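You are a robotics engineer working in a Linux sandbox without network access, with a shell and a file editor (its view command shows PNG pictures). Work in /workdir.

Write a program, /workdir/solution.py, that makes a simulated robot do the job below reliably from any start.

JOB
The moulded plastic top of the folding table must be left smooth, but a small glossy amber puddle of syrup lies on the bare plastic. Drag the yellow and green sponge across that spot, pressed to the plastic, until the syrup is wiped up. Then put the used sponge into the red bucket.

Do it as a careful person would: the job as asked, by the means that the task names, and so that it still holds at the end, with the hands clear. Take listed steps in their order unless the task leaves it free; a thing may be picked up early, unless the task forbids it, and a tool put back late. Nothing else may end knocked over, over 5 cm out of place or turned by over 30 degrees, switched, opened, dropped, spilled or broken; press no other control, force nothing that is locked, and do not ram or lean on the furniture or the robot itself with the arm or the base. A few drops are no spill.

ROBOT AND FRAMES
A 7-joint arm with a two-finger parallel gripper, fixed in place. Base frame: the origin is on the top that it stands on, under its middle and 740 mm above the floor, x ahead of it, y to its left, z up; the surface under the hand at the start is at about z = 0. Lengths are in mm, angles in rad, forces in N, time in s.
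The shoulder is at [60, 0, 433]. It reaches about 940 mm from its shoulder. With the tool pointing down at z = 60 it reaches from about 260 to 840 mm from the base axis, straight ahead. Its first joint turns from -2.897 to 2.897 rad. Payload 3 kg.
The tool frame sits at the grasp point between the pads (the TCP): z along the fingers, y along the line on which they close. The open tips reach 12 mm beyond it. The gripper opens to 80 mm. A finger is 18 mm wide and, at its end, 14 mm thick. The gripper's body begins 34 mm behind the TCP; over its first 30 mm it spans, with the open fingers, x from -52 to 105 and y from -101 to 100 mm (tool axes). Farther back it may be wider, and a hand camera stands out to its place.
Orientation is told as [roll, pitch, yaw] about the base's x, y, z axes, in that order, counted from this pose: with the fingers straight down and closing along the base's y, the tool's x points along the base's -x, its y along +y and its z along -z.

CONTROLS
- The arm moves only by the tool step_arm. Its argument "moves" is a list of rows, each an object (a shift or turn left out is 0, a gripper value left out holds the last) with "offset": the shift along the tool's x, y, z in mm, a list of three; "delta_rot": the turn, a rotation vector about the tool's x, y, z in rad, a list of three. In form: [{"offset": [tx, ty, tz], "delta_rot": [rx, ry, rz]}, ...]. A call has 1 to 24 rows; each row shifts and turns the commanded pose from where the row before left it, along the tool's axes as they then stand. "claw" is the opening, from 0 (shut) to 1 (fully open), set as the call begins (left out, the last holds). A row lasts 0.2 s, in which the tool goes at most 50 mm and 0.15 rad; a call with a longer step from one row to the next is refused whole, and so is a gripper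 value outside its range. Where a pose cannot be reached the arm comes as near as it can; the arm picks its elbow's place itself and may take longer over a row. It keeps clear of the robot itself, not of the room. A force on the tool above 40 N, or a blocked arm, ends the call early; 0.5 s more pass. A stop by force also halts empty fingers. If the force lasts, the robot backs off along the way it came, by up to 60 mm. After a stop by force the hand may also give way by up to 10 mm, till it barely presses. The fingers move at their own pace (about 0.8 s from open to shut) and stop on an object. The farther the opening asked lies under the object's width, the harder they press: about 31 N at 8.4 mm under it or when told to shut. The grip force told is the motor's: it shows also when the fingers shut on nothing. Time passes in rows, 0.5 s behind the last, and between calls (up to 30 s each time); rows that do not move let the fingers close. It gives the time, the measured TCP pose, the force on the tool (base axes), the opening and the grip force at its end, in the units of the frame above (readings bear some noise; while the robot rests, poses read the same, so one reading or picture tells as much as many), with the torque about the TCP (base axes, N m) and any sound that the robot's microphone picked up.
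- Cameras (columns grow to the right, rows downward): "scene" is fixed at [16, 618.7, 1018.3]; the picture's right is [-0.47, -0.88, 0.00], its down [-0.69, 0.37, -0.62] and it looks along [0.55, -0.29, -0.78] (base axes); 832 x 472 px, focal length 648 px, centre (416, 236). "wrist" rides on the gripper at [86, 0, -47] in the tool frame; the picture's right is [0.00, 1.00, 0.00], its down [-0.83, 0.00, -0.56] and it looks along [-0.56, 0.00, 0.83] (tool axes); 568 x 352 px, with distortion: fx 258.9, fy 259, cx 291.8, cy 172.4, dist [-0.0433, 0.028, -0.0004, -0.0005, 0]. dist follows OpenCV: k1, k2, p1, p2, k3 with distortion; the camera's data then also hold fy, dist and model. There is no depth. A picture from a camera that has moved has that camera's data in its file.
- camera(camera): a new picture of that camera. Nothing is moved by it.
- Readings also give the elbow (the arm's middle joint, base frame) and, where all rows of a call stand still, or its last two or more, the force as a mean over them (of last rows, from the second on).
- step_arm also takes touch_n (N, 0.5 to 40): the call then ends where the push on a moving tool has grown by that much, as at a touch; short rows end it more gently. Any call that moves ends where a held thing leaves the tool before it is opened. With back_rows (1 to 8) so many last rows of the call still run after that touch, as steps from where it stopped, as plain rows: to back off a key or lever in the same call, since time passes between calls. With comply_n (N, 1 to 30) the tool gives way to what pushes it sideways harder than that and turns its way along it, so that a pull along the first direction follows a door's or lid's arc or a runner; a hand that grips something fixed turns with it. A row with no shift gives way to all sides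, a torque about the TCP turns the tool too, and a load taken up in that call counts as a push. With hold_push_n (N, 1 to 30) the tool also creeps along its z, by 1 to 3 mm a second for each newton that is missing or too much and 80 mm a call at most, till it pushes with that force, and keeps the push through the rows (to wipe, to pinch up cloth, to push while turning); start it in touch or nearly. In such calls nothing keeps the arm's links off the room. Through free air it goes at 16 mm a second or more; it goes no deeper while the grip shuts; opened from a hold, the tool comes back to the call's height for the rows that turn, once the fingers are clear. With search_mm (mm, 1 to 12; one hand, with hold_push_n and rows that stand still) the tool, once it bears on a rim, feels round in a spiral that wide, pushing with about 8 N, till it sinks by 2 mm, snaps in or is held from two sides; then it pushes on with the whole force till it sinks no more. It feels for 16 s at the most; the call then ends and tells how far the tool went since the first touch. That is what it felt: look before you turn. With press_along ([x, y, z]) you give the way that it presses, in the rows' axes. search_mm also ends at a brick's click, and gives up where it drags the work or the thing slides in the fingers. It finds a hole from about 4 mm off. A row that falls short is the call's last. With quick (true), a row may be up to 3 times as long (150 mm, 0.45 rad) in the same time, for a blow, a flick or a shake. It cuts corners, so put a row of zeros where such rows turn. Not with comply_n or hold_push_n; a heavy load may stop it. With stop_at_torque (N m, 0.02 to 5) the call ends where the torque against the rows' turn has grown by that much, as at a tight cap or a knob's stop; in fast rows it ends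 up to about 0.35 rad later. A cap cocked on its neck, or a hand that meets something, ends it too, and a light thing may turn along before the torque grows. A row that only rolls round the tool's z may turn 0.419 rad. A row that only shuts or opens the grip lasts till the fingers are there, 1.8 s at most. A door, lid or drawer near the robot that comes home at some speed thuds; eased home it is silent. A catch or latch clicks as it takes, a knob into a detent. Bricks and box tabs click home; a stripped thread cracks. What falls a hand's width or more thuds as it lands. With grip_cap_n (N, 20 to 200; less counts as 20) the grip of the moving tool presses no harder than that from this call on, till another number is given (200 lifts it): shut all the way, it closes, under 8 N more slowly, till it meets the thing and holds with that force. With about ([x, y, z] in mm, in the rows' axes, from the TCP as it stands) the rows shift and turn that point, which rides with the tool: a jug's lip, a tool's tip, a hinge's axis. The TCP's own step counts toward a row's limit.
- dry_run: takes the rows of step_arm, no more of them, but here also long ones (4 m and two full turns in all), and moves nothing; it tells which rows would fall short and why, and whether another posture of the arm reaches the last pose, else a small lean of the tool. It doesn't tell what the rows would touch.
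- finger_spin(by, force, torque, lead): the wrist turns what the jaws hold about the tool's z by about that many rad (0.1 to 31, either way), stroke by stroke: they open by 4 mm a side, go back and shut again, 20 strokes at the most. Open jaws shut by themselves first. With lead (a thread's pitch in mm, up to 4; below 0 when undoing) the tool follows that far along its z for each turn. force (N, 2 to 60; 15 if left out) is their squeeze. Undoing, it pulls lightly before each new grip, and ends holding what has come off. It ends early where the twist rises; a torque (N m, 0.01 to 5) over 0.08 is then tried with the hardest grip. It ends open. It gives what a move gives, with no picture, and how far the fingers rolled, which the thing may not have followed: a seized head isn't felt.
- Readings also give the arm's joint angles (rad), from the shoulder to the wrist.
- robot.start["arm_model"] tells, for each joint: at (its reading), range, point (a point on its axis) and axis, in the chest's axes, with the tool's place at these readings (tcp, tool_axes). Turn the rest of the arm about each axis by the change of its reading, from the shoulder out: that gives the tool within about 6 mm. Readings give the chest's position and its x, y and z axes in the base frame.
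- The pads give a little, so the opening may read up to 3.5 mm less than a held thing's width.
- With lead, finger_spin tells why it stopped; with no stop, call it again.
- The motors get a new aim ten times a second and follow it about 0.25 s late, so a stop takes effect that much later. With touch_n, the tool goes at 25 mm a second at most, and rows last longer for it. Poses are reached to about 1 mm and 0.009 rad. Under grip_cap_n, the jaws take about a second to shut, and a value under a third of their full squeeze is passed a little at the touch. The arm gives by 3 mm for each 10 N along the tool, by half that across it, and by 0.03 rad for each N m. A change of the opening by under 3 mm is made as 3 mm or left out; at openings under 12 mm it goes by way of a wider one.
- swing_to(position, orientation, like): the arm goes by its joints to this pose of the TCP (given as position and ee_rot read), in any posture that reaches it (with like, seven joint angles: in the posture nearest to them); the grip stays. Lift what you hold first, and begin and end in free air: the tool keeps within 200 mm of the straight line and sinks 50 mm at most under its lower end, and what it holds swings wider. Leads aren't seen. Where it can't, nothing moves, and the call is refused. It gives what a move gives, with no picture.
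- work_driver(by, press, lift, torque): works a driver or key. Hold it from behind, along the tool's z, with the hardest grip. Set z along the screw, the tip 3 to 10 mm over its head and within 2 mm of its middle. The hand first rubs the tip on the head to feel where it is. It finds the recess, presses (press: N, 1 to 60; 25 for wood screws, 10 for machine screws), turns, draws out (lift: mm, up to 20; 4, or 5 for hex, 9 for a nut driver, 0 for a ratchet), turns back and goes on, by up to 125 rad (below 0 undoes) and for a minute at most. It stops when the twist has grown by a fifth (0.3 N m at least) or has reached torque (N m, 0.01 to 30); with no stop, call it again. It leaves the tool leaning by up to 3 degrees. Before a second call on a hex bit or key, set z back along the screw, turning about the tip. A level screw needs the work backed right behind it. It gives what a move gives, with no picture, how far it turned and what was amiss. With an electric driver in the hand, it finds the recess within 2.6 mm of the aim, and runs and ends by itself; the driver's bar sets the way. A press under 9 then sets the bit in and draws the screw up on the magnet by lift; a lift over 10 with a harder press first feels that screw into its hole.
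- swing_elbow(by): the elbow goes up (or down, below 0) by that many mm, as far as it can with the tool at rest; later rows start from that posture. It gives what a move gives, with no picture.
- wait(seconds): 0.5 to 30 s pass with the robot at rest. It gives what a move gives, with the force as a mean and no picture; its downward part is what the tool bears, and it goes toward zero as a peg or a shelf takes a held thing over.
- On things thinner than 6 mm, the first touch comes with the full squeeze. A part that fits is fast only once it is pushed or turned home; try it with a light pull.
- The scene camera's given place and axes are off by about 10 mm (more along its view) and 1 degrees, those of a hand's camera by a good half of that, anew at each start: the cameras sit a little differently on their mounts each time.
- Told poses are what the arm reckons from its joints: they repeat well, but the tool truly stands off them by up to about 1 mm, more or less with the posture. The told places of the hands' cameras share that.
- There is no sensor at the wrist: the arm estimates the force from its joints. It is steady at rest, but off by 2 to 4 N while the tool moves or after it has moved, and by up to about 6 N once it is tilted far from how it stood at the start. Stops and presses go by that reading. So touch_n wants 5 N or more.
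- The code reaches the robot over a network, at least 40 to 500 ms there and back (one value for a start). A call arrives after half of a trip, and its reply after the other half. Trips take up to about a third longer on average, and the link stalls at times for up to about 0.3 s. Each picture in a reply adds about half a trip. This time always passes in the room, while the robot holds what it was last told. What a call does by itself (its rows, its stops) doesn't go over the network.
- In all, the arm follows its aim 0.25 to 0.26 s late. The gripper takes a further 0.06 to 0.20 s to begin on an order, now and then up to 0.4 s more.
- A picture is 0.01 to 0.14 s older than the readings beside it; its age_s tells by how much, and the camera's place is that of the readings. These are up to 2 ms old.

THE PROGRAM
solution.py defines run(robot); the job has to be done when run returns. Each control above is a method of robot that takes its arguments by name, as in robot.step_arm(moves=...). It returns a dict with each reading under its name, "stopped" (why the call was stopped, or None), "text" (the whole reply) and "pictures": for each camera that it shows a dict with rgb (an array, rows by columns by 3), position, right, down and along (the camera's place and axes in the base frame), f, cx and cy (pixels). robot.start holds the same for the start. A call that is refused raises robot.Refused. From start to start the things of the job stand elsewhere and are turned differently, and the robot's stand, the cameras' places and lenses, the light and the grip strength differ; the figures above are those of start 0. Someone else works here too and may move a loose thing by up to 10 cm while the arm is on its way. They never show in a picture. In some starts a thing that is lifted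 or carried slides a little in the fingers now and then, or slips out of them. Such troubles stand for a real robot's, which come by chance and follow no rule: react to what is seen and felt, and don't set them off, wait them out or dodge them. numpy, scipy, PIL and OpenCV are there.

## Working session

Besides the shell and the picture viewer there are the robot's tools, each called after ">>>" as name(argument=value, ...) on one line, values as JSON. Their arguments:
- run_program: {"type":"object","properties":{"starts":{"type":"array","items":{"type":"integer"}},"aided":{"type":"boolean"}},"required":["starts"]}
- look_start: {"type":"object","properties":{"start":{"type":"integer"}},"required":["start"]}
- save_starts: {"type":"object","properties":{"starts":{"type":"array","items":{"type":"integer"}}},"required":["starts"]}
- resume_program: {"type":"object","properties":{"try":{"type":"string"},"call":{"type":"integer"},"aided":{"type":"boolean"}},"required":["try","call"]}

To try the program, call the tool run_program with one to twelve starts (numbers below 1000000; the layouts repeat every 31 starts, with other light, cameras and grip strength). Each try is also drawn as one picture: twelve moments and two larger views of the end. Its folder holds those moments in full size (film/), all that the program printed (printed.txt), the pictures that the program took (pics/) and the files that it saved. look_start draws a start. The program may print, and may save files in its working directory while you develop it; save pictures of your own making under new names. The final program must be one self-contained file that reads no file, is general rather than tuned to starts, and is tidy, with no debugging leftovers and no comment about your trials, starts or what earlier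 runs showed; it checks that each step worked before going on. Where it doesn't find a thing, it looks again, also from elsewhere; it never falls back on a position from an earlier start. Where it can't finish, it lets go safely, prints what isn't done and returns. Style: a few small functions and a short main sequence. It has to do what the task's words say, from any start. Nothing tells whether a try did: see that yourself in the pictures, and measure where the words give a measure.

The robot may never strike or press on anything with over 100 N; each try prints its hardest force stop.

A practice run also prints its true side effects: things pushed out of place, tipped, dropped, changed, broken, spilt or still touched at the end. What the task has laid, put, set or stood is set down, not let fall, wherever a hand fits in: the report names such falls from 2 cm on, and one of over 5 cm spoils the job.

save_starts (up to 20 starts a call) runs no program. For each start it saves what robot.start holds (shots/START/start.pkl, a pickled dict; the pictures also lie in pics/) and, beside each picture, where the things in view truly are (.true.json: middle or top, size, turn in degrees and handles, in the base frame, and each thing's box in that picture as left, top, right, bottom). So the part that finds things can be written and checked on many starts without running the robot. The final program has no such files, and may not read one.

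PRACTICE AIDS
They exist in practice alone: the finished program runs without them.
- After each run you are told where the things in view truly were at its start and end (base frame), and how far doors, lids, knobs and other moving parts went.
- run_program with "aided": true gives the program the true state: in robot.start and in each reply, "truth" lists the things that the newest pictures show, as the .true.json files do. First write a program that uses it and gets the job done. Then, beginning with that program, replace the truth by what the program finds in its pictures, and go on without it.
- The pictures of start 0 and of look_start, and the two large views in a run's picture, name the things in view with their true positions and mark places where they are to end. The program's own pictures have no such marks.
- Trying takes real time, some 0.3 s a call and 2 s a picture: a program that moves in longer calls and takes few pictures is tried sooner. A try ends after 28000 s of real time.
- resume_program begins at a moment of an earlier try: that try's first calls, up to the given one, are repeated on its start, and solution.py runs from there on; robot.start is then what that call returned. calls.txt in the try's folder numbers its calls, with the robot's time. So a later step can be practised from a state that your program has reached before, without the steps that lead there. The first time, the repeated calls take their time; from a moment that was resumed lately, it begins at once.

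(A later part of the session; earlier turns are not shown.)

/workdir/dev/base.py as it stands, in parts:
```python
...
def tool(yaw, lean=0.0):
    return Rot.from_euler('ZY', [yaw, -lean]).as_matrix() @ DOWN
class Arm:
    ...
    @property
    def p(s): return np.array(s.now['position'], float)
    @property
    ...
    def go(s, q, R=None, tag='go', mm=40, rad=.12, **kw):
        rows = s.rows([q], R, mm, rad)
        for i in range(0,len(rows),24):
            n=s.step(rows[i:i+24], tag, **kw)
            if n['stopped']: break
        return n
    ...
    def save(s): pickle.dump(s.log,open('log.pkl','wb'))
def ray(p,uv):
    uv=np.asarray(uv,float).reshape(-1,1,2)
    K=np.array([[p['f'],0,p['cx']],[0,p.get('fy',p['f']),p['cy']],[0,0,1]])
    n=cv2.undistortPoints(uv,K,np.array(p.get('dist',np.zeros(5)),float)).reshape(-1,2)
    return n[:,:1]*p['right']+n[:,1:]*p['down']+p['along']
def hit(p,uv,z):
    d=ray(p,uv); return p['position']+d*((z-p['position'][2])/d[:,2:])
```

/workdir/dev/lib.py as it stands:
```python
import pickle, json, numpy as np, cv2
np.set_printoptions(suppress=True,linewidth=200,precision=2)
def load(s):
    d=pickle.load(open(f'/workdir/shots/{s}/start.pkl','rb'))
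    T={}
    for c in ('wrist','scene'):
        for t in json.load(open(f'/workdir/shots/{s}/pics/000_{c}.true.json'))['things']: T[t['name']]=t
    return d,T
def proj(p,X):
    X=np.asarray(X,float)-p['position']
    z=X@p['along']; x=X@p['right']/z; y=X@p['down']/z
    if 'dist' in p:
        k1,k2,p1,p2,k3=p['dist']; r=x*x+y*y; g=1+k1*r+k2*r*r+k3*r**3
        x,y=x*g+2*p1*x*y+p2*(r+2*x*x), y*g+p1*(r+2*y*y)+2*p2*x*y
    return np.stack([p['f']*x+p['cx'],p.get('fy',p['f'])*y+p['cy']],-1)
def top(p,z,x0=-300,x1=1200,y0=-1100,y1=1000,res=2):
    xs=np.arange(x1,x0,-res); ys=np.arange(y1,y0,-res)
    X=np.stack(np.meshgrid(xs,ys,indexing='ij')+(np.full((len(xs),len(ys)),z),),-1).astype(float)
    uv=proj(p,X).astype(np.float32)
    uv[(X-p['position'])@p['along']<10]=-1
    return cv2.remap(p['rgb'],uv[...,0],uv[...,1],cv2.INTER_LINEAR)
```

>>> run_program(starts=[0], aided=true)

```text
start 0: the program ran to its end; ended at 79 s after 56 calls; force stops 0; side effects: bucket was pushed out of place; sponge was laid on the spill, not wiped over it; picture: runs/004_start0/film.png
truly, at the start (base frame, mm): sponge middle [343.0, 241.0, 16.0]; bucket middle [627.0, 666.0, 133.0], turned -131.0 degrees; detergent bottle cap middle [453.0, -42.0, 174.0], turned -135.0 degrees; softener bottle cap middle [523.0, -113.0, 174.0], turned -135.0 degrees; detergent bottle middle [453.0, -42.0, 89.0], turned -135.0 degrees
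truly, at the end (base frame, mm): sponge middle [343.0, 241.0, 16.0]; bucket middle [443.0, 445.0, 133.0], turned -132.0 degrees; bucket handle middle [344.0, 533.0, 238.0], turned to 93.0 degrees (shut 93.0, open -93.0)
truly, parts that move: clothespin jaw turns from 0 (shut) to 15 (open) degrees: -0 at the start, -0 to -0 on the way, -0 at the end; bucket handle turns from 93 (shut) to -93 (open) degrees: 93 at the start, 93 to 93 on the way, 93 at the end
, 1.6, -3.8] T [-0.14, 0.49, -0.11] gap 13.5 31.5 q [1.065, -0.07, -0.197, 2.545, -0.024, 0.661, 1.587] stop None []
   TRUTH carried {'name': 'sponge', 'centre': [343.0, 241.0, 16.0], 'top_z': 32.0}
   TRUTH carried {'name': 'bucket', 'centre': [430.0, 429.0, 148.0], 'yaw': -131.0, 'tilt': 9, 'foot_top_z': [-10.0, 305.0]}
   TRUTH carried {'name': 'bucket handle', 'centre': [338.0, 531.0, 247.0]}
lower t 61.2 p [353.9, 343.1, 260.5] [0.012, 0.0, -0.718] F [2.4, -1.1, 6.1] T [0.22, 0.02, -0.03] gap 13.2 31.3 q [1.056, 0.016, -0.192, 2.566, 0.005, 0.55, 1.576] stop None []
   TRUTH lowered {'name': 'sponge', 'centre': [343.0, 241.0, 16.0], 'top_z': 32.0}
   TRUTH lowered {'name': 'bucket', 'centre': [443.0, 445.0, 133.0], 'yaw': -132.0, 'tilt': 0, 'foot_top_z': [0.0, 265.0]}
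   TRUTH lowered {'name': 'bucket handle', 'centre': [344.0, 533.0, 238.0]}
open t 64.1 p [353.5, 342.7, 260.4] [0.016, -0.002, -0.719] F [0.2, 0.3, -0.2] T [0.14, 0.07, 0.09] gap 79.9 0.1 q [1.056, 0.012, -0.192, 2.571, 0.002, 0.543, 1.58] stop None []
   TRUTH open {'name': 'sponge', 'centre': [343.0, 241.0, 16.0], 'top_z': 32.0}
   TRUTH open {'name': 'bucket', 'centre': [443.0, 445.0, 133.0], 'yaw': -132.0, 'tilt': 0, 'foot_top_z': [0.0, 265.0]}
   TRUTH open {'name': 'bucket handle', 'centre': [344.0, 533.0, 238.0]}
up t 65.9 p [352.1, 344.3, 347.9] [-0.018, 0.0, -0.7] F [1.0, 0.2, -2.4] T [0.02, 0.18, -0.04] gap 79.9 0.0 q [1.035, -0.164, -0.168, 2.485, -0.037, 0.836, 1.593] stop None []
   TRUTH up {'name': 'sponge', 'centre': [343.0, 241.0, 16.0], 'top_z': 32.0}
   TRUTH up {'name': 'bucket', 'centre': [443.0, 445.0, 133.0], 'yaw': -132.0, 'tilt': 0, 'foot_top_z': [0.0, 265.0]}
   TRUTH up {'name': 'bucket handle', 'centre': [344.0, 533.0, 238.0]}
bucketview t 69.6 p [433.1, 437.0, 448.9] [0.0, -0.003, 0.868] F [-1.4, 0.0, -0.5] T [0.0, -0.18, -0.11] gap 79.9 0.0 q [1.037, 0.066, -0.176, 1.943, 0.012, 1.131, -0.012] stop None []
bucketview t 71.0 p [464.2, 476.6, 380.2] [0.002, 0.299, 0.866] F [-0.3, -1.0, -0.7] T [0.05, 0.38, -0.21] gap 79.9 0.0 q [1.052, 0.478, -0.232, 1.503, 0.096, 1.473, -0.061] stop None []
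bucketview t 74.7 p [433.1, 437.2, 331.0] [0.003, -0.002, 2.435] F [0.5, 1.5, 0.3] T [-0.13, 0.31, -0.07] gap 79.9 0.1 q [0.885, 0.197, -0.021, 2.087, 0.007, 0.86, -1.576] stop None []
bucketview t 78.3 p [432.7, 437.0, 329.4] [-0.003, -0.005, 0.866] F [1.2, -0.9, -0.6] T [0.03, 0.22, -0.12] gap 79.9 0.0 q [1.049, 0.199, -0.188, 2.094, 0.045, 0.846, -0.031] stop None []
```

```bash
cd /workdir/runs/004_start0; grep -v "'sponge'" printed.txt | sed -n 17,42p | cut -c1-230; python3 - <<'E'
import pickle, numpy as np
from PIL import Image
L=pickle.load(open('log.pkl','rb'))
P=[(t,r['pictures']['wrist']) for t,r in L if 'wrist' in r.get('pictures',{})]
print([t for t,_ in P])
B=[p for t,p in P if t in('bucket','rim','bucket2')]
W=Image.new('RGB',(568*3,352*4))
for i,p in enumerate(B): W.paste(Image.fromarray(p['rgb']),((i%3)*568,(i//3)*352))
W.save('/tmp/w.png')
E
```

```text
down t 48.6 p [546.8, 572.1, 258.4] [-0.004, 0.003, -0.7] F [1.1, 0.8, 0.2] T [-0.12, 0.15, 0.13] gap 79.9 0.1 q [0.963, 0.84, -0.143, 1.253, 0.124, 1.061, 1.506] stop None []
close t 51.1 p [546.4, 571.9, 258.9] [0.002, -0.006, -0.702] F [0.3, -1.5, 2.4] T [0.16, -0.01, 0.02] gap 13.5 30.7 q [0.969, 0.833, -0.147, 1.265, 0.119, 1.051, 1.511] stop None []
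   TRUTH gripped {'name': 'bucket', 'centre': [633.0, 676.0, 133.0], 'yaw': -130.0, 'tilt': 0, 'foot_top_z': [0.0, 265.0]}
   TRUTH gripped {'name': 'bucket handle', 'centre': [532.0, 762.0, 238.0]}
lift t 52.9 p [547.1, 571.6, 272.4] [-0.005, 0.002, -0.71] F [1.2, 0.5, -3.5] T [-0.21, 0.29, -0.17] gap 13.2 31.1 q [0.965, 0.822, -0.147, 1.246, 0.122, 1.087, 1.517] stop None []
   TRUTH lift15 {'name': 'bucket', 'centre': [631.0, 669.0, 138.0], 'yaw': -131.0, 'tilt': 3, 'foot_top_z': [-3.0, 279.0]}
   TRUTH lift15 {'name': 'bucket handle', 'centre': [536.0, 761.0, 244.0]}
lift t 54.9 p [546.1, 570.8, 298.4] [-0.006, 0.003, -0.7] F [1.5, 0.8, -4.9] T [-0.23, 0.49, -0.18] gap 13.5 30.9 q [0.963, 0.789, -0.145, 1.237, 0.117, 1.129, 1.51] stop None []
   TRUTH lift40 {'name': 'bucket', 'centre': [623.0, 654.0, 149.0], 'yaw': -131.0, 'tilt': 10, 'foot_top_z': [-11.0, 308.0]}
   TRUTH lift40 {'name': 'bucket handle', 'centre': [532.0, 757.0, 248.0]}
carry t 58.8 p [351.7, 344.6, 296.1] [0.005, -0.002, -0.7] F [0.8, 1.6, -3.8] T [-0.14, 0.49, -0.11] gap 13.5 31.5 q [1.065, -0.07, -0.197, 2.545, -0.024, 0.661, 1.587] stop None []
   TRUTH carried {'name': 'bucket', 'centre': [430.0, 429.0, 148.0], 'yaw': -131.0, 'tilt': 9, 'foot_top_z': [-10.0, 305.0]}
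   TRUTH carried {'name': 'bucket handle', 'centre': [338.0, 531.0, 247.0]}
lower t 61.2 p [353.9, 343.1, 260.5] [0.012, 0.0, -0.718] F [2.4, -1.1, 6.1] T [0.22, 0.02, -0.03] gap 13.2 31.3 q [1.056, 0.016, -0.192, 2.566, 0.005, 0.55, 1.576] stop None []
   TRUTH lowered {'name': 'bucket', 'centre': [443.0, 445.0, 133.0], 'yaw': -132.0, 'tilt': 0, 'foot_top_z': [0.0, 265.0]}
   TRUTH lowered {'name': 'bucket handle', 'centre': [344.0, 533.0, 238.0]}
open t 64.1 p [353.5, 342.7, 260.4] [0.016, -0.002, -0.719] F [0.2, 0.3, -0.2] T [0.14, 0.07, 0.09] gap 79.9 0.1 q [1.056, 0.012, -0.192, 2.571, 0.002, 0.543, 1.58] stop None []
   TRUTH open {'name': 'bucket', 'centre': [443.0, 445.0, 133.0], 'yaw': -132.0, 'tilt': 0, 'foot_top_z': [0.0, 265.0]}
   TRUTH open {'name': 'bucket handle', 'centre': [344.0, 533.0, 238.0]}
up t 65.9 p [352.1, 344.3, 347.9] [-0.018, 0.0, -0.7] F [1.0, 0.2, -2.4] T [0.02, 0.18, -0.04] gap 79.9 0.0 q [1.035, -0.164, -0.168, 2.485, -0.037, 0.836, 1.593] stop None []
   TRUTH up {'name': 'bucket', 'centre': [443.0, 445.0, 133.0], 'yaw': -132.0, 'tilt': 0, 'foot_top_z': [0.0, 265.0]}
   TRUTH up {'name': 'bucket handle', 'centre': [344.0, 533.0, 238.0]}
bucketview t 69.6 p [433.1, 437.0, 448.9] [0.0, -0.003, 0.868] F [-1.4, 0.0, -0.5] T [0.0, -0.18, -0.11] gap 79.9 0.0 q [1.037, 0.066, -0.176, 1.943, 0.012, 1.131, -0.012] stop None []
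bucketview t 71.0 p [464.2, 476.6, 380.2] [0.002, 0.299, 0.866] F [-0.3, -1.0, -0.7] T [0.05, 0.38, -0.21] gap 79.9 0.0 q [1.052, 0.478, -0.232, 1.503, 0.096, 1.473, -0.061] stop None []
bucketview t 74.7 p [433.1, 437.2, 331.0] [0.003, -0.002, 2.435] F [0.5, 1.5, 0.3] T [-0.13, 0.31, -0.07] gap 79.9 0.1 q [0.885, 0.197, -0.021, 2.087, 0.007, 0.86, -1.576] stop None []
bucketview t 78.3 p [432.7, 437.0, 329.4] [-0.003, -0.005, 0.866] F [1.2, -0.9, -0.6] T [0.03, 0.22, -0.12] gap 79.9 0.0 q [1.049, 0.199, -0.188, 2.094, 0.045, 0.846, -0.031] stop None []
['stand', 'stand', 'stand', 'stand', 'stand', 'pud', 'pud', 'pud', 'pud', 'bucket', 'bucket', 'bucket', 'bucket', 'bucket', 'bucket', 'rim', 'rim', 'bucket2', 'bucket2', 'bucket2', 'bucket2']
```

View /tmp/w.png

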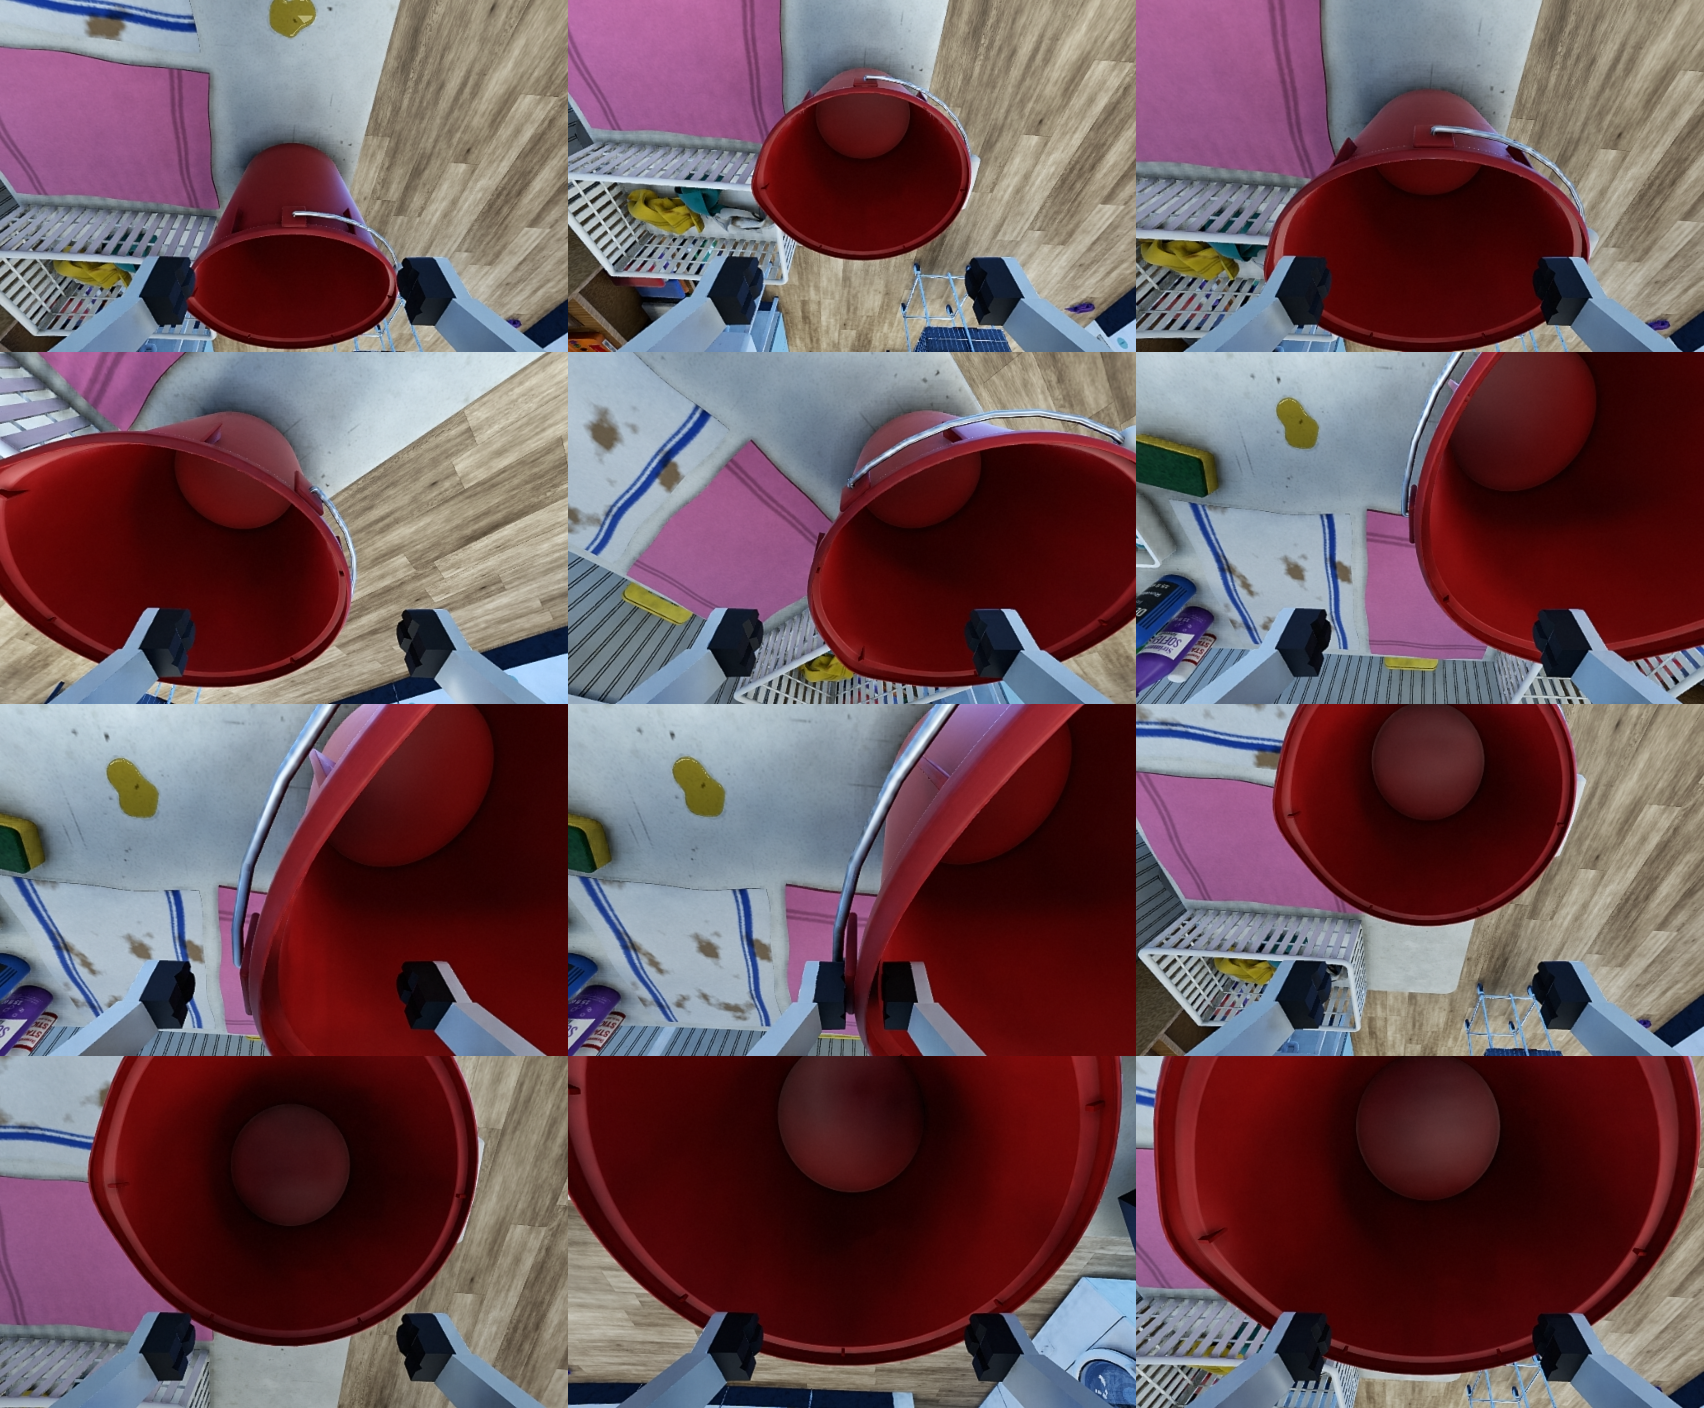

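View /workdir/runs/004_start0/film.png

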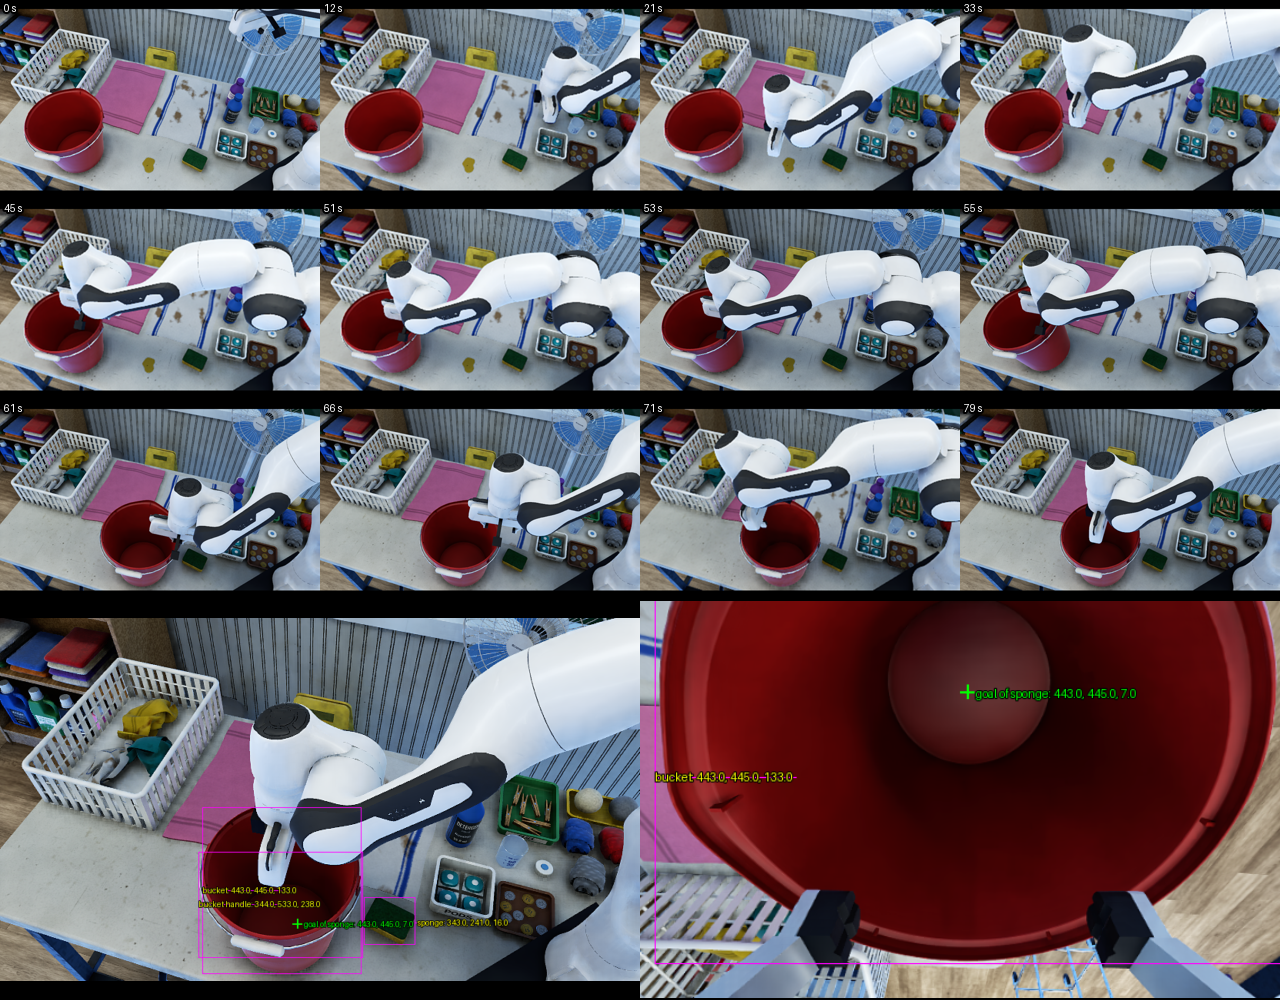

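```bash
cd /workdir/dev; cat > cal.py <<'E'
from lib import *
from base import *
from PIL import Image
from scipy.optimize import least_squares
def corrected(p,x):
    A=np.array([p['right'],p['down'],p['along']]).T
    B=A@Rot.from_rotvec(x[3:6]).as_matrix()
    return dict(p,position=p['position']+A@x[:3],right=B[:,0],down=B[:,1],along=B[:,2])
def siftcal(P):
    sift=cv2.SIFT_create(contrastThreshold=0.01)
    F=[sift.detectAndCompute(cv2.cvtColor(p['rgb'],cv2.COLOR_RGB2GRAY),None) for p in P]
    M=[]
    for i in range(len(P)):
        for j in range(i):
            ms=cv2.BFMatcher().knnMatch(F[i][1],F[j][1],k=2)
            g=[(F[i][0][m.queryIdx].pt,F[j][0][m.trainIdx].pt) for m,n in ms if m.distance<.75*n.distance]
            if not g: continue
            g=np.array(g); g=g[np.linalg.norm(g[:,0]-g[:,1],axis=1)>5]
            if len(g)==0: continue
            a=hit(P[i],g[:,0],0); b=hit(P[j],g[:,1],0)
            k=np.linalg.norm(a-b,axis=1)<30
            if k.sum()>3: M.append((i,j,g[k]))
    def res(x):
        Q=[corrected(p,x) for p in P]
        return np.concatenate([(proj(Q[j],hit(Q[i],g[:,0],0))-g[:,1]).ravel() for i,j,g in M])
    r=least_squares(res,np.zeros(6),loss='cauchy',f_scale=1,x_scale=[1,1,1,.002,.002,.002])
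    print(len(r.fun),np.median(abs(r.fun)),r.x[:3],np.degrees(r.x[3:]))
    return r.x
def grid(im,x1,y1,res,step=50):
    im=im.copy()
    for k in range(-1000,1200,step):
        v=int((x1-k)/res); u=int((y1-k)/res)
        cv2.line(im,(0,v),(im.shape[1],v),(255,255,0),1); cv2.putText(im,str(k),(0,v),0,.4,(0,255,255))
        cv2.line(im,(u,0),(u,im.shape[0]),(255,255,0),1); cv2.putText(im,str(k),(u,12),0,.4,(0,255,255))
    return im
E
python3 - <<'E'
from cal import *
L=pickle.load(open('../runs/004_start0/log.pkl','rb'))
P=[(t,r['pictures']['wrist']) for t,r in L if 'wrist' in r.get('pictures',{})]
x=siftcal([p for t,p in P if t in('pud','stand')]+[P[9][1]])
np.save('x0.npy',x)
Q=[corrected(p,x) for t,p in P]
ims=[]
for i,z,c in ((10,265,(627,666)),(18,265,(443,445)),(18,4,(443,445)),(17,265,(443,445)),(20,4,(443,445)),(20,245,(443,445))):
    im=top(Q[i],z,c[0]-170,c[0]+170,c[1]-170,c[1]+170,.6)
    im=(255*(im/255.)**.6).astype(np.uint8)
    m=int(170/.6)
    for r in ((120,130,140) if z>100 else (80,90,100)): cv2.circle(im,(m,m),int(r/.6),(0,255,0),1)
    ims.append(im)
Image.fromarray(np.vstack([np.hstack(ims[:3]),np.hstack(ims[3:])])).save('/tmp/t.png')
W=Image.new('RGB',(568*3,352*2))
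for i in range(5): W.paste(Image.fromarray(Q[i]['rgb']),((i%3)*568,(i//3)*352))
W.save('/tmp/w.png')
E
```

```text
1152 0.4397536941047022 [-2.23  2.73  0.27] [ 0.38  0.19 -0.44]
```

View /tmp/t.png

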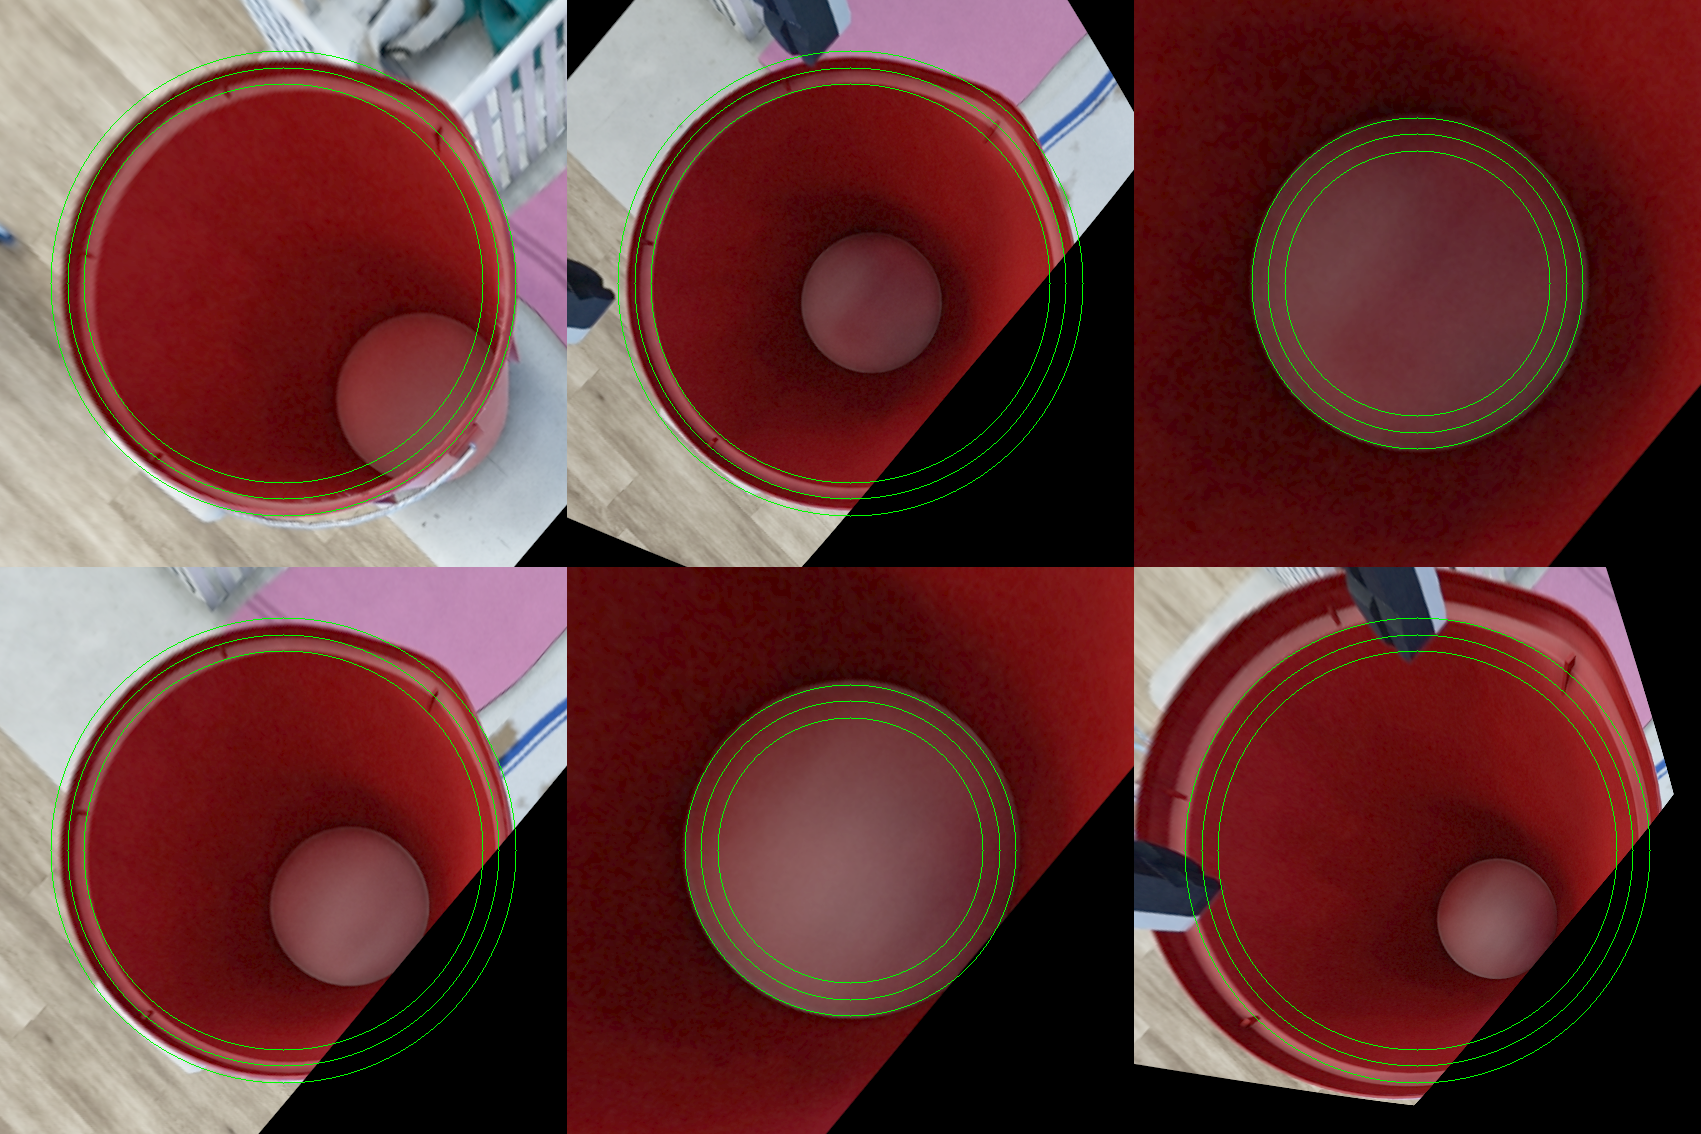

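View /tmp/w.png

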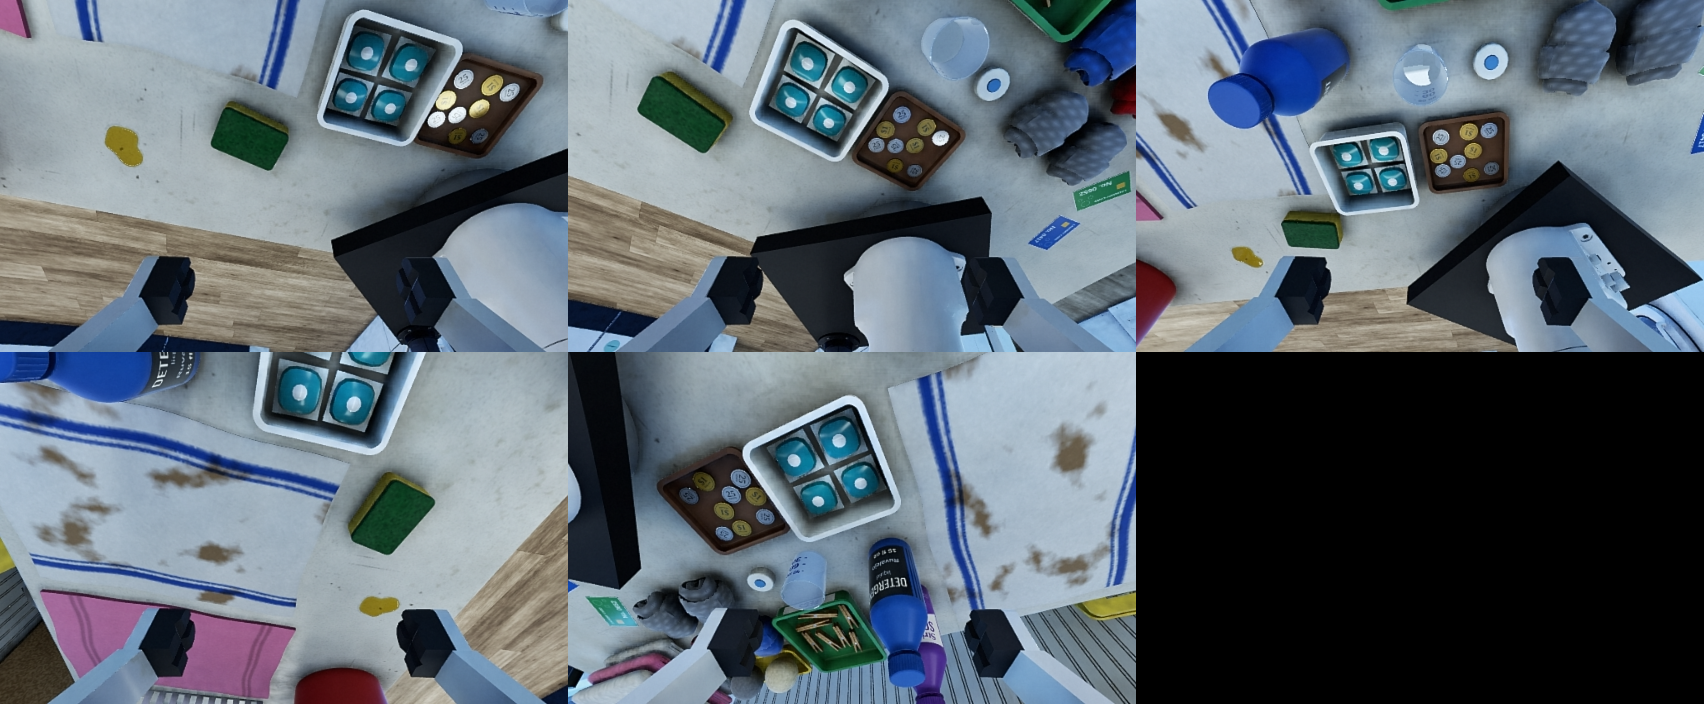

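```bash
cd /workdir/dev; python3 - <<'E'
from cal import *
L=pickle.load(open('../runs/004_start0/log.pkl','rb'))
x=np.load('x0.npy')
Q=[corrected(r['pictures']['wrist'],x) for t,r in L if 'wrist' in r.get('pictures',{})]
def tri(obs):
    A=np.zeros((3,3));b=np.zeros(3)
    for i,uv in obs:
        d=ray(Q[i],uv)[0]; d/=np.linalg.norm(d); M=np.eye(3)-np.outer(d,d); A+=M; b+=M@Q[i]['position']
    X=np.linalg.solve(A,b); return X,[np.round(proj(Q[i],X)-uv,1) for i,uv in obs]
print('plate top +y', tri([(0,(334,257)),(1,(751-568,253)),(2,(1407-1136,303))]))
print('plate bot +y', tri([(0,(331,240)),(1,(758-568,238))]))
print('plate top -y', tri([(1,(991-568,214)),(2,(1570-1136,173)),(4,(623-568,589-352))]))
print('plate bot -y', tri([(1,(983-568,198)),(2,(1558-1136,161)),(4,(640-568,570-352))]))
ims=[]
for z in (50,60,70,80):
    a=[top(Q[i],z,220,440,-70,150,.6) for i in (0,2,4)]
    ims.append(np.dstack([cv2.cvtColor(k,cv2.COLOR_RGB2GRAY) for k in a]))
Image.fromarray(np.hstack(ims)).save('/tmp/t.png')
E
```

```text
plate top +y (array([145.8 , 215.89,  98.06]), [array([ 0. , -0.3]), array([-0.3,  0.1]), array([0.2, 0.2])])
plate bot +y (array([142.37, 217.73,  63.57]), [array([0.1, 0.8]), array([ 0.1, -0.8])])
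plate top -y (array([ 148.23, -130.2 ,  100.04]), [array([ 0.7, -2. ]), array([-0.3,  1.2]), array([-2.1,  0.1])])
plate bot -y (array([ 148.47, -129.57,   70.42]), [array([-0.6, -0.5]), array([0.7, 0.3]), array([-0. ,  0.2])])
```

View /tmp/t.png

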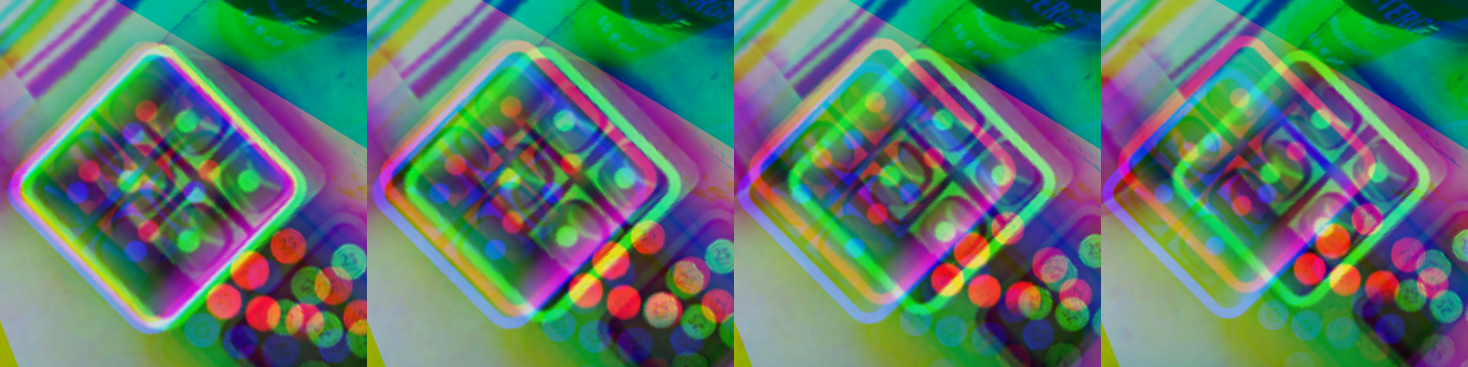

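```bash
cd /workdir; cat >> dev/base.py <<'E'
def truth(a,tag,names=('bucket','sponge')):
    r=a.r.camera(camera='scene'); a.log.append((tag,r))
    for t in r['truth']:
        if t['name'] in names: print('   TRUTH',tag,{k:v for k,v in t.items() if k in('name','centre','yaw','tilt','top_z','corners')})
    return {t['name']:t for t in r['truth']}
def pose(az,lean,spin):
    return tool(az,lean)@Rot.from_rotvec([0,0,-spin]).as_matrix()
E
cat dev/base.py > solution.py; cat >> solution.py <<'E'
def run(robot):
    a=Arm(robot)
    for spin,lean in ((0,0),(0,-.2),(0,-.35),(1.57,0),(3.14,0),(3.14,-.2),(3.14,-.35)):
        b=np.array(truth(a,'before',('bucket',))['bucket']['centre'])
        az=np.arctan2(b[1],b[0]-60)
        R=pose(az,lean,spin)
        p=b[:2]+R[:2,2]*50
        print('=== spin',spin,'lean',lean)
        a.go([*p,330],R,tag='above')
        a.go([*p,170],R,tag='in',mm=25)
        for z in (130,110,90,70):
            n=a.go([*p,z],R,tag='probe',mm=4,touch_n=6)
            truth(a,'probe',('bucket',))
            if n['stopped']: break
        a.go([*p,330],R,tag='out',mm=25)
    a.save()
E
```

```text
(no output)
```

>>> resume_program(try="004_start0", call=56, aided=true)

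```text
start 0: the program ran to its end; ended at 179 s after 78 calls; force stops 0; side effects: bucket was pushed out of place; sponge was laid on the spill, not wiped over it; picture: runs/005_start0/film.png
truly, at the start (base frame, mm): sponge middle [343.0, 241.0, 16.0]; bucket middle [627.0, 666.0, 133.0], turned -131.0 degrees; detergent bottle cap middle [453.0, -42.0, 174.0], turned -135.0 degrees; softener bottle cap middle [523.0, -113.0, 174.0], turned -135.0 degrees; detergent bottle middle [453.0, -42.0, 89.0], turned -135.0 degrees
truly, at the end (base frame, mm): sponge middle [343.0, 241.0, 16.0]; bucket middle [434.0, 446.0, 133.0], turned -136.0 degrees; bucket handle middle [342.0, 542.0, 238.0], turned to 93.0 degrees (shut 93.0, open -93.0)
truly, parts that move: clothespin jaw turns from 0 (shut) to 15 (open) degrees: -0 at the start, -0 to -0 on the way, -0 at the end; bucket handle turns from 93 (shut) to -93 (open) degrees: 93 at the start, 93 to 93 on the way, 93 at the end
 0.122, 1.908, -0.138, 0.698, -3.044] stop None []
   TRUTH probe {'name': 'bucket', 'centre': [438.0, 444.0, 133.0], 'yaw': -138.0, 'tilt': 0}
probe t 161.6 p [432.6, 436.6, 71.9] [0.002, -0.19, -2.276] F [0.0, -0.9, 0.3] T [-0.04, 0.27, 0.07] gap 79.9 0.1 q [0.757, 0.787, 0.103, 1.894, -0.131, 0.658, -3.058] stop stopped in row 5: the force on the tool changed by as much as was asked; the commanded pose now lies on the row's line, as far along as the tool got []
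   TRUTH probe {'name': 'bucket', 'centre': [433.0, 446.0, 133.0], 'yaw': -136.0, 'tilt': 0}
out t 164.7 p [431.9, 437.2, 330.0] [0.002, -0.203, -2.278] F [0.9, -0.9, -1.3] T [0.03, 0.34, -0.1] gap 79.9 0.1 q [0.693, 0.3, 0.187, 1.909, -0.059, 1.14, -3.1] stop None []
   TRUTH before {'name': 'bucket', 'centre': [434.0, 446.0, 133.0], 'yaw': -136.0, 'tilt': 0}
=== spin 3.14 lean -0.35
above t 165.9 p [423.4, 432.5, 330.7] [-0.004, -0.349, -2.267] F [1.2, -0.7, -0.3] T [0.08, 0.44, -0.16] gap 79.9 0.0 q [0.7, 0.365, 0.192, 1.801, -0.061, 1.333, -3.1] stop None []
in t 168.0 p [423.4, 432.5, 169.1] [-0.004, -0.353, -2.276] F [-0.1, 0.5, -0.3] T [-0.15, 0.35, 0.06] gap 79.9 0.1 q [0.723, 0.625, 0.161, 1.85, -0.105, 1.028, -3.068] stop None []
probe t 170.6 p [423.0, 432.2, 129.8] [0.007, -0.352, -2.269] F [1.6, -0.6, 0.9] T [-0.02, 0.42, -0.02] gap 79.9 0.0 q [0.749, 0.703, 0.134, 1.834, -0.115, 0.965, -3.067] stop None []
   TRUTH probe {'name': 'bucket', 'centre': [434.0, 446.0, 133.0], 'yaw': -136.0, 'tilt': 0}
probe t 172.5 p [423.1, 433.4, 109.7] [0.007, -0.352, -2.269] F [0.2, -0.2, -0.9] T [-0.14, 0.35, -0.05] gap 79.9 0.1 q [0.749, 0.749, 0.134, 1.817, -0.126, 0.937, -3.06] stop None []
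   TRUTH probe {'name': 'bucket', 'centre': [434.0, 446.0, 133.0], 'yaw': -136.0, 'tilt': 0}
probe t 174.3 p [422.4, 433.0, 90.2] [-0.005, -0.346, -2.274] F [0.9, 0.3, 0.5] T [-0.2, 0.38, 0.16] gap 79.9 0.1 q [0.74, 0.789, 0.138, 1.81, -0.124, 0.899, -3.06] stop None []
   TRUTH probe {'name': 'bucket', 'centre': [434.0, 446.0, 133.0], 'yaw': -136.0, 'tilt': 0}
probe t 176.4 p [423.3, 432.8, 69.3] [-0.004, -0.356, -2.266] F [0.6, -1.0, 0.1] T [-0.09, 0.38, 0.06] gap 79.9 0.2 q [0.742, 0.841, 0.136, 1.777, -0.138, 0.89, -3.06] stop None []
   TRUTH probe {'name': 'bucket', 'centre': [434.0, 446.0, 133.0], 'yaw': -136.0, 'tilt': 0}
out t 179.4 p [420.5, 432.8, 330.7] [0.005, -0.347, -2.269] F [0.8, -0.4, -1.1] T [-0.01, 0.53, -0.18] gap 79.9 0.0 q [0.716, 0.358, 0.182, 1.81, -0.063, 1.328, -3.094] stop None []
```

```bash
cd /workdir/runs/005_start0; grep -E '^(===|probe|   TRUTH probe)' printed.txt | sed -E 's/ T \[.*q \[/ q [/; s/the force on the tool.*//; s/.name.: .bucket., //' | paste - - | cut -c1-10 >/dev/null; grep -E '^(===|probe|   TRUTH probe)' printed.txt | sed -E 's/ T \[.*\] stop/ stop/; s/the force on the tool.*//; s/.name.: .bucket., //; s/   TRUTH probe//' | tr '\n' ' ' | sed 's/===/\n===/g; s/probe t/\n  t/g'
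```

```text
=== spin 0 lean 0 
  t 84.5 p [443.4, 444.9, 130.2] [0.004, 0.0, 0.86] F [0.5, 1.1, 0.6] stop None []  {'centre': [443.0, 445.0, 133.0], 'yaw': -132.0, 'tilt': 0} 
  t 86.5 p [443.1, 445.0, 110.2] [-0.005, -0.002, 0.86] F [0.8, 0.8, 1.3] stop None []  {'centre': [443.0, 445.0, 133.0], 'yaw': -132.0, 'tilt': 0} 
  t 87.7 p [442.6, 445.6, 109.5] [-0.005, -0.003, 0.86] F [-0.6, 0.9, 2.0] stop stopped in row 2: the arm was blocked; the commanded pose is now the measured one []  {'centre': [444.0, 446.0, 132.0], 'yaw': -133.0, 'tilt': 0} 
=== spin 0 lean -0.2 
  t 96.3 p [438.0, 439.2, 129.4] [0.0, 0.201, 0.859] F [0.7, 1.0, 0.1] stop None []  {'centre': [445.0, 447.0, 133.0], 'yaw': -134.0, 'tilt': 0} 
  t 98.2 p [439.2, 439.5, 109.4] [0.0, 0.201, 0.859] F [-0.1, 0.4, 0.8] stop None []  {'centre': [445.0, 447.0, 133.0], 'yaw': -134.0, 'tilt': 0} 
  t 100.0 p [438.1, 439.7, 90.4] [0.0, 0.201, 0.859] F [0.1, 0.3, 0.5] stop None []  {'centre': [445.0, 447.0, 133.0], 'yaw': -134.0, 'tilt': 0} 
  t 102.1 p [439.2, 439.4, 70.2] [0.0, 0.201, 0.859] F [0.2, -0.3, 0.0] stop None []  {'centre': [435.0, 442.0, 133.0], 'yaw': -137.0, 'tilt': 0} 
=== spin 0 lean -0.35 
  t 111.3 p [423.3, 429.6, 129.1] [0.0, 0.345, 0.869] F [1.4, 0.1, 1.0] stop None []  {'centre': [434.0, 442.0, 133.0], 'yaw': -137.0, 'tilt': 0} 
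  t 113.2 p [423.4, 428.9, 110.3] [-0.002, 0.354, 0.869] F [1.1, -0.6, 0.1] stop None []  {'centre': [434.0, 442.0, 133.0], 'yaw': -137.0, 'tilt': 0} 
  t 115.2 p [422.4, 428.9, 90.1] [-0.002, 0.354, 0.869] F [0.4, 0.2, 1.0] stop None []  {'centre': [434.0, 442.0, 133.0], 'yaw': -137.0, 'tilt': 0} 
  t 117.3 p [422.6, 429.3, 70.2] [0.0, 0.347, 0.869] F [-0.6, -1.0, -0.5] stop None []  {'centre': [434.0, 442.0, 133.0], 'yaw': -137.0, 'tilt': 0} 
=== spin 1.57 lean 0 
  t 129.0 p [433.1, 442.0, 130.1] [0.0, 0.0, 2.44] F [1.4, 0.7, -0.9] stop None []  {'centre': [434.0, 442.0, 133.0], 'yaw': -137.0, 'tilt': 0} 
  t 131.1 p [433.7, 441.9, 109.4] [0.002, 0.0, 2.44] F [1.7, 0.4, 1.8] stop None []  {'centre': [434.0, 442.0, 133.0], 'yaw': -137.0, 'tilt': 0} 
  t 132.7 p [435.1, 445.0, 106.5] [-0.007, 0.002, 2.44] F [0.9, -0.4, -0.2] stop stopped in row 4: the arm was blocked (forearm on something outside); the commanded pose is now the measured one []  {'centre': [435.0, 443.0, 132.0], 'yaw': -137.0, 'tilt': 0} 
=== spin 3.14 lean 0 
  t 143.8 p [436.1, 443.1, 129.7] [-0.005, 0.0, -2.276] F [0.2, 0.4, -0.1] stop None []  {'centre': [436.0, 443.0, 133.0], 'yaw': -137.0, 'tilt': 0} 
  t 145.7 p [436.1, 442.7, 110.0] [0.003, 0.002, -2.278] F [-0.4, -0.6, 0.2] stop None []  {'centre': [436.0, 443.0, 133.0], 'yaw': -137.0, 'tilt': 0} 
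  t 146.9 p [436.1, 442.8, 109.2] [0.003, 0.002, -2.278] F [-1.2, -0.1, 0.1] stop stopped in row 2: the arm was blocked; the commanded pose is now the measured one []  {'centre': [437.0, 444.0, 133.0], 'yaw': -138.0, 'tilt': 0} 
=== spin 3.14 lean -0.2 
  t 155.5 p [430.9, 437.4, 129.3] [-0.007, -0.204, -2.274] F [0.5, -0.4, 1.0] stop None []  {'centre': [438.0, 444.0, 133.0], 'yaw': -138.0, 'tilt': 0} 
  t 157.4 p [431.9, 436.7, 110.3] [0.002, -0.2, -2.276] F [0.6, -0.4, 0.9] stop None []  {'centre': [438.0, 444.0, 133.0], 'yaw': -138.0, 'tilt': 0} 
  t 159.4 p [431.2, 436.3, 89.8] [0.002, -0.203, -2.285] F [0.4, -0.8, 0.8] stop None []  {'centre': [438.0, 444.0, 133.0], 'yaw': -138.0, 'tilt': 0} 
  t 161.6 p [432.6, 436.6, 71.9] [0.002, -0.19, -2.276] F [0.0, -0.9, 0.3] stop stopped in row 5:   {'centre': [433.0, 446.0, 133.0], 'yaw': -136.0, 'tilt': 0} 
=== spin 3.14 lean -0.35 
  t 170.6 p [423.0, 432.2, 129.8] [0.007, -0.352, -2.269] F [1.6, -0.6, 0.9] stop None []  {'centre': [434.0, 446.0, 133.0], 'yaw': -136.0, 'tilt': 0} 
  t 172.5 p [423.1, 433.4, 109.7] [0.007, -0.352, -2.269] F [0.2, -0.2, -0.9] stop None []  {'centre': [434.0, 446.0, 133.0], 'yaw': -136.0, 'tilt': 0} 
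  t 174.3 p [422.4, 433.0, 90.2] [-0.005, -0.346, -2.274] F [0.9, 0.3, 0.5] stop None []  {'centre': [434.0, 446.0, 133.0], 'yaw': -136.0, 'tilt': 0} 
  t 176.4 p [423.3, 432.8, 69.3] [-0.004, -0.356, -2.266] F [0.6, -1.0, 0.1] stop None []  {'centre': [434.0, 446.0, 133.0], 'yaw': -136.0, 'tilt': 0} 
```

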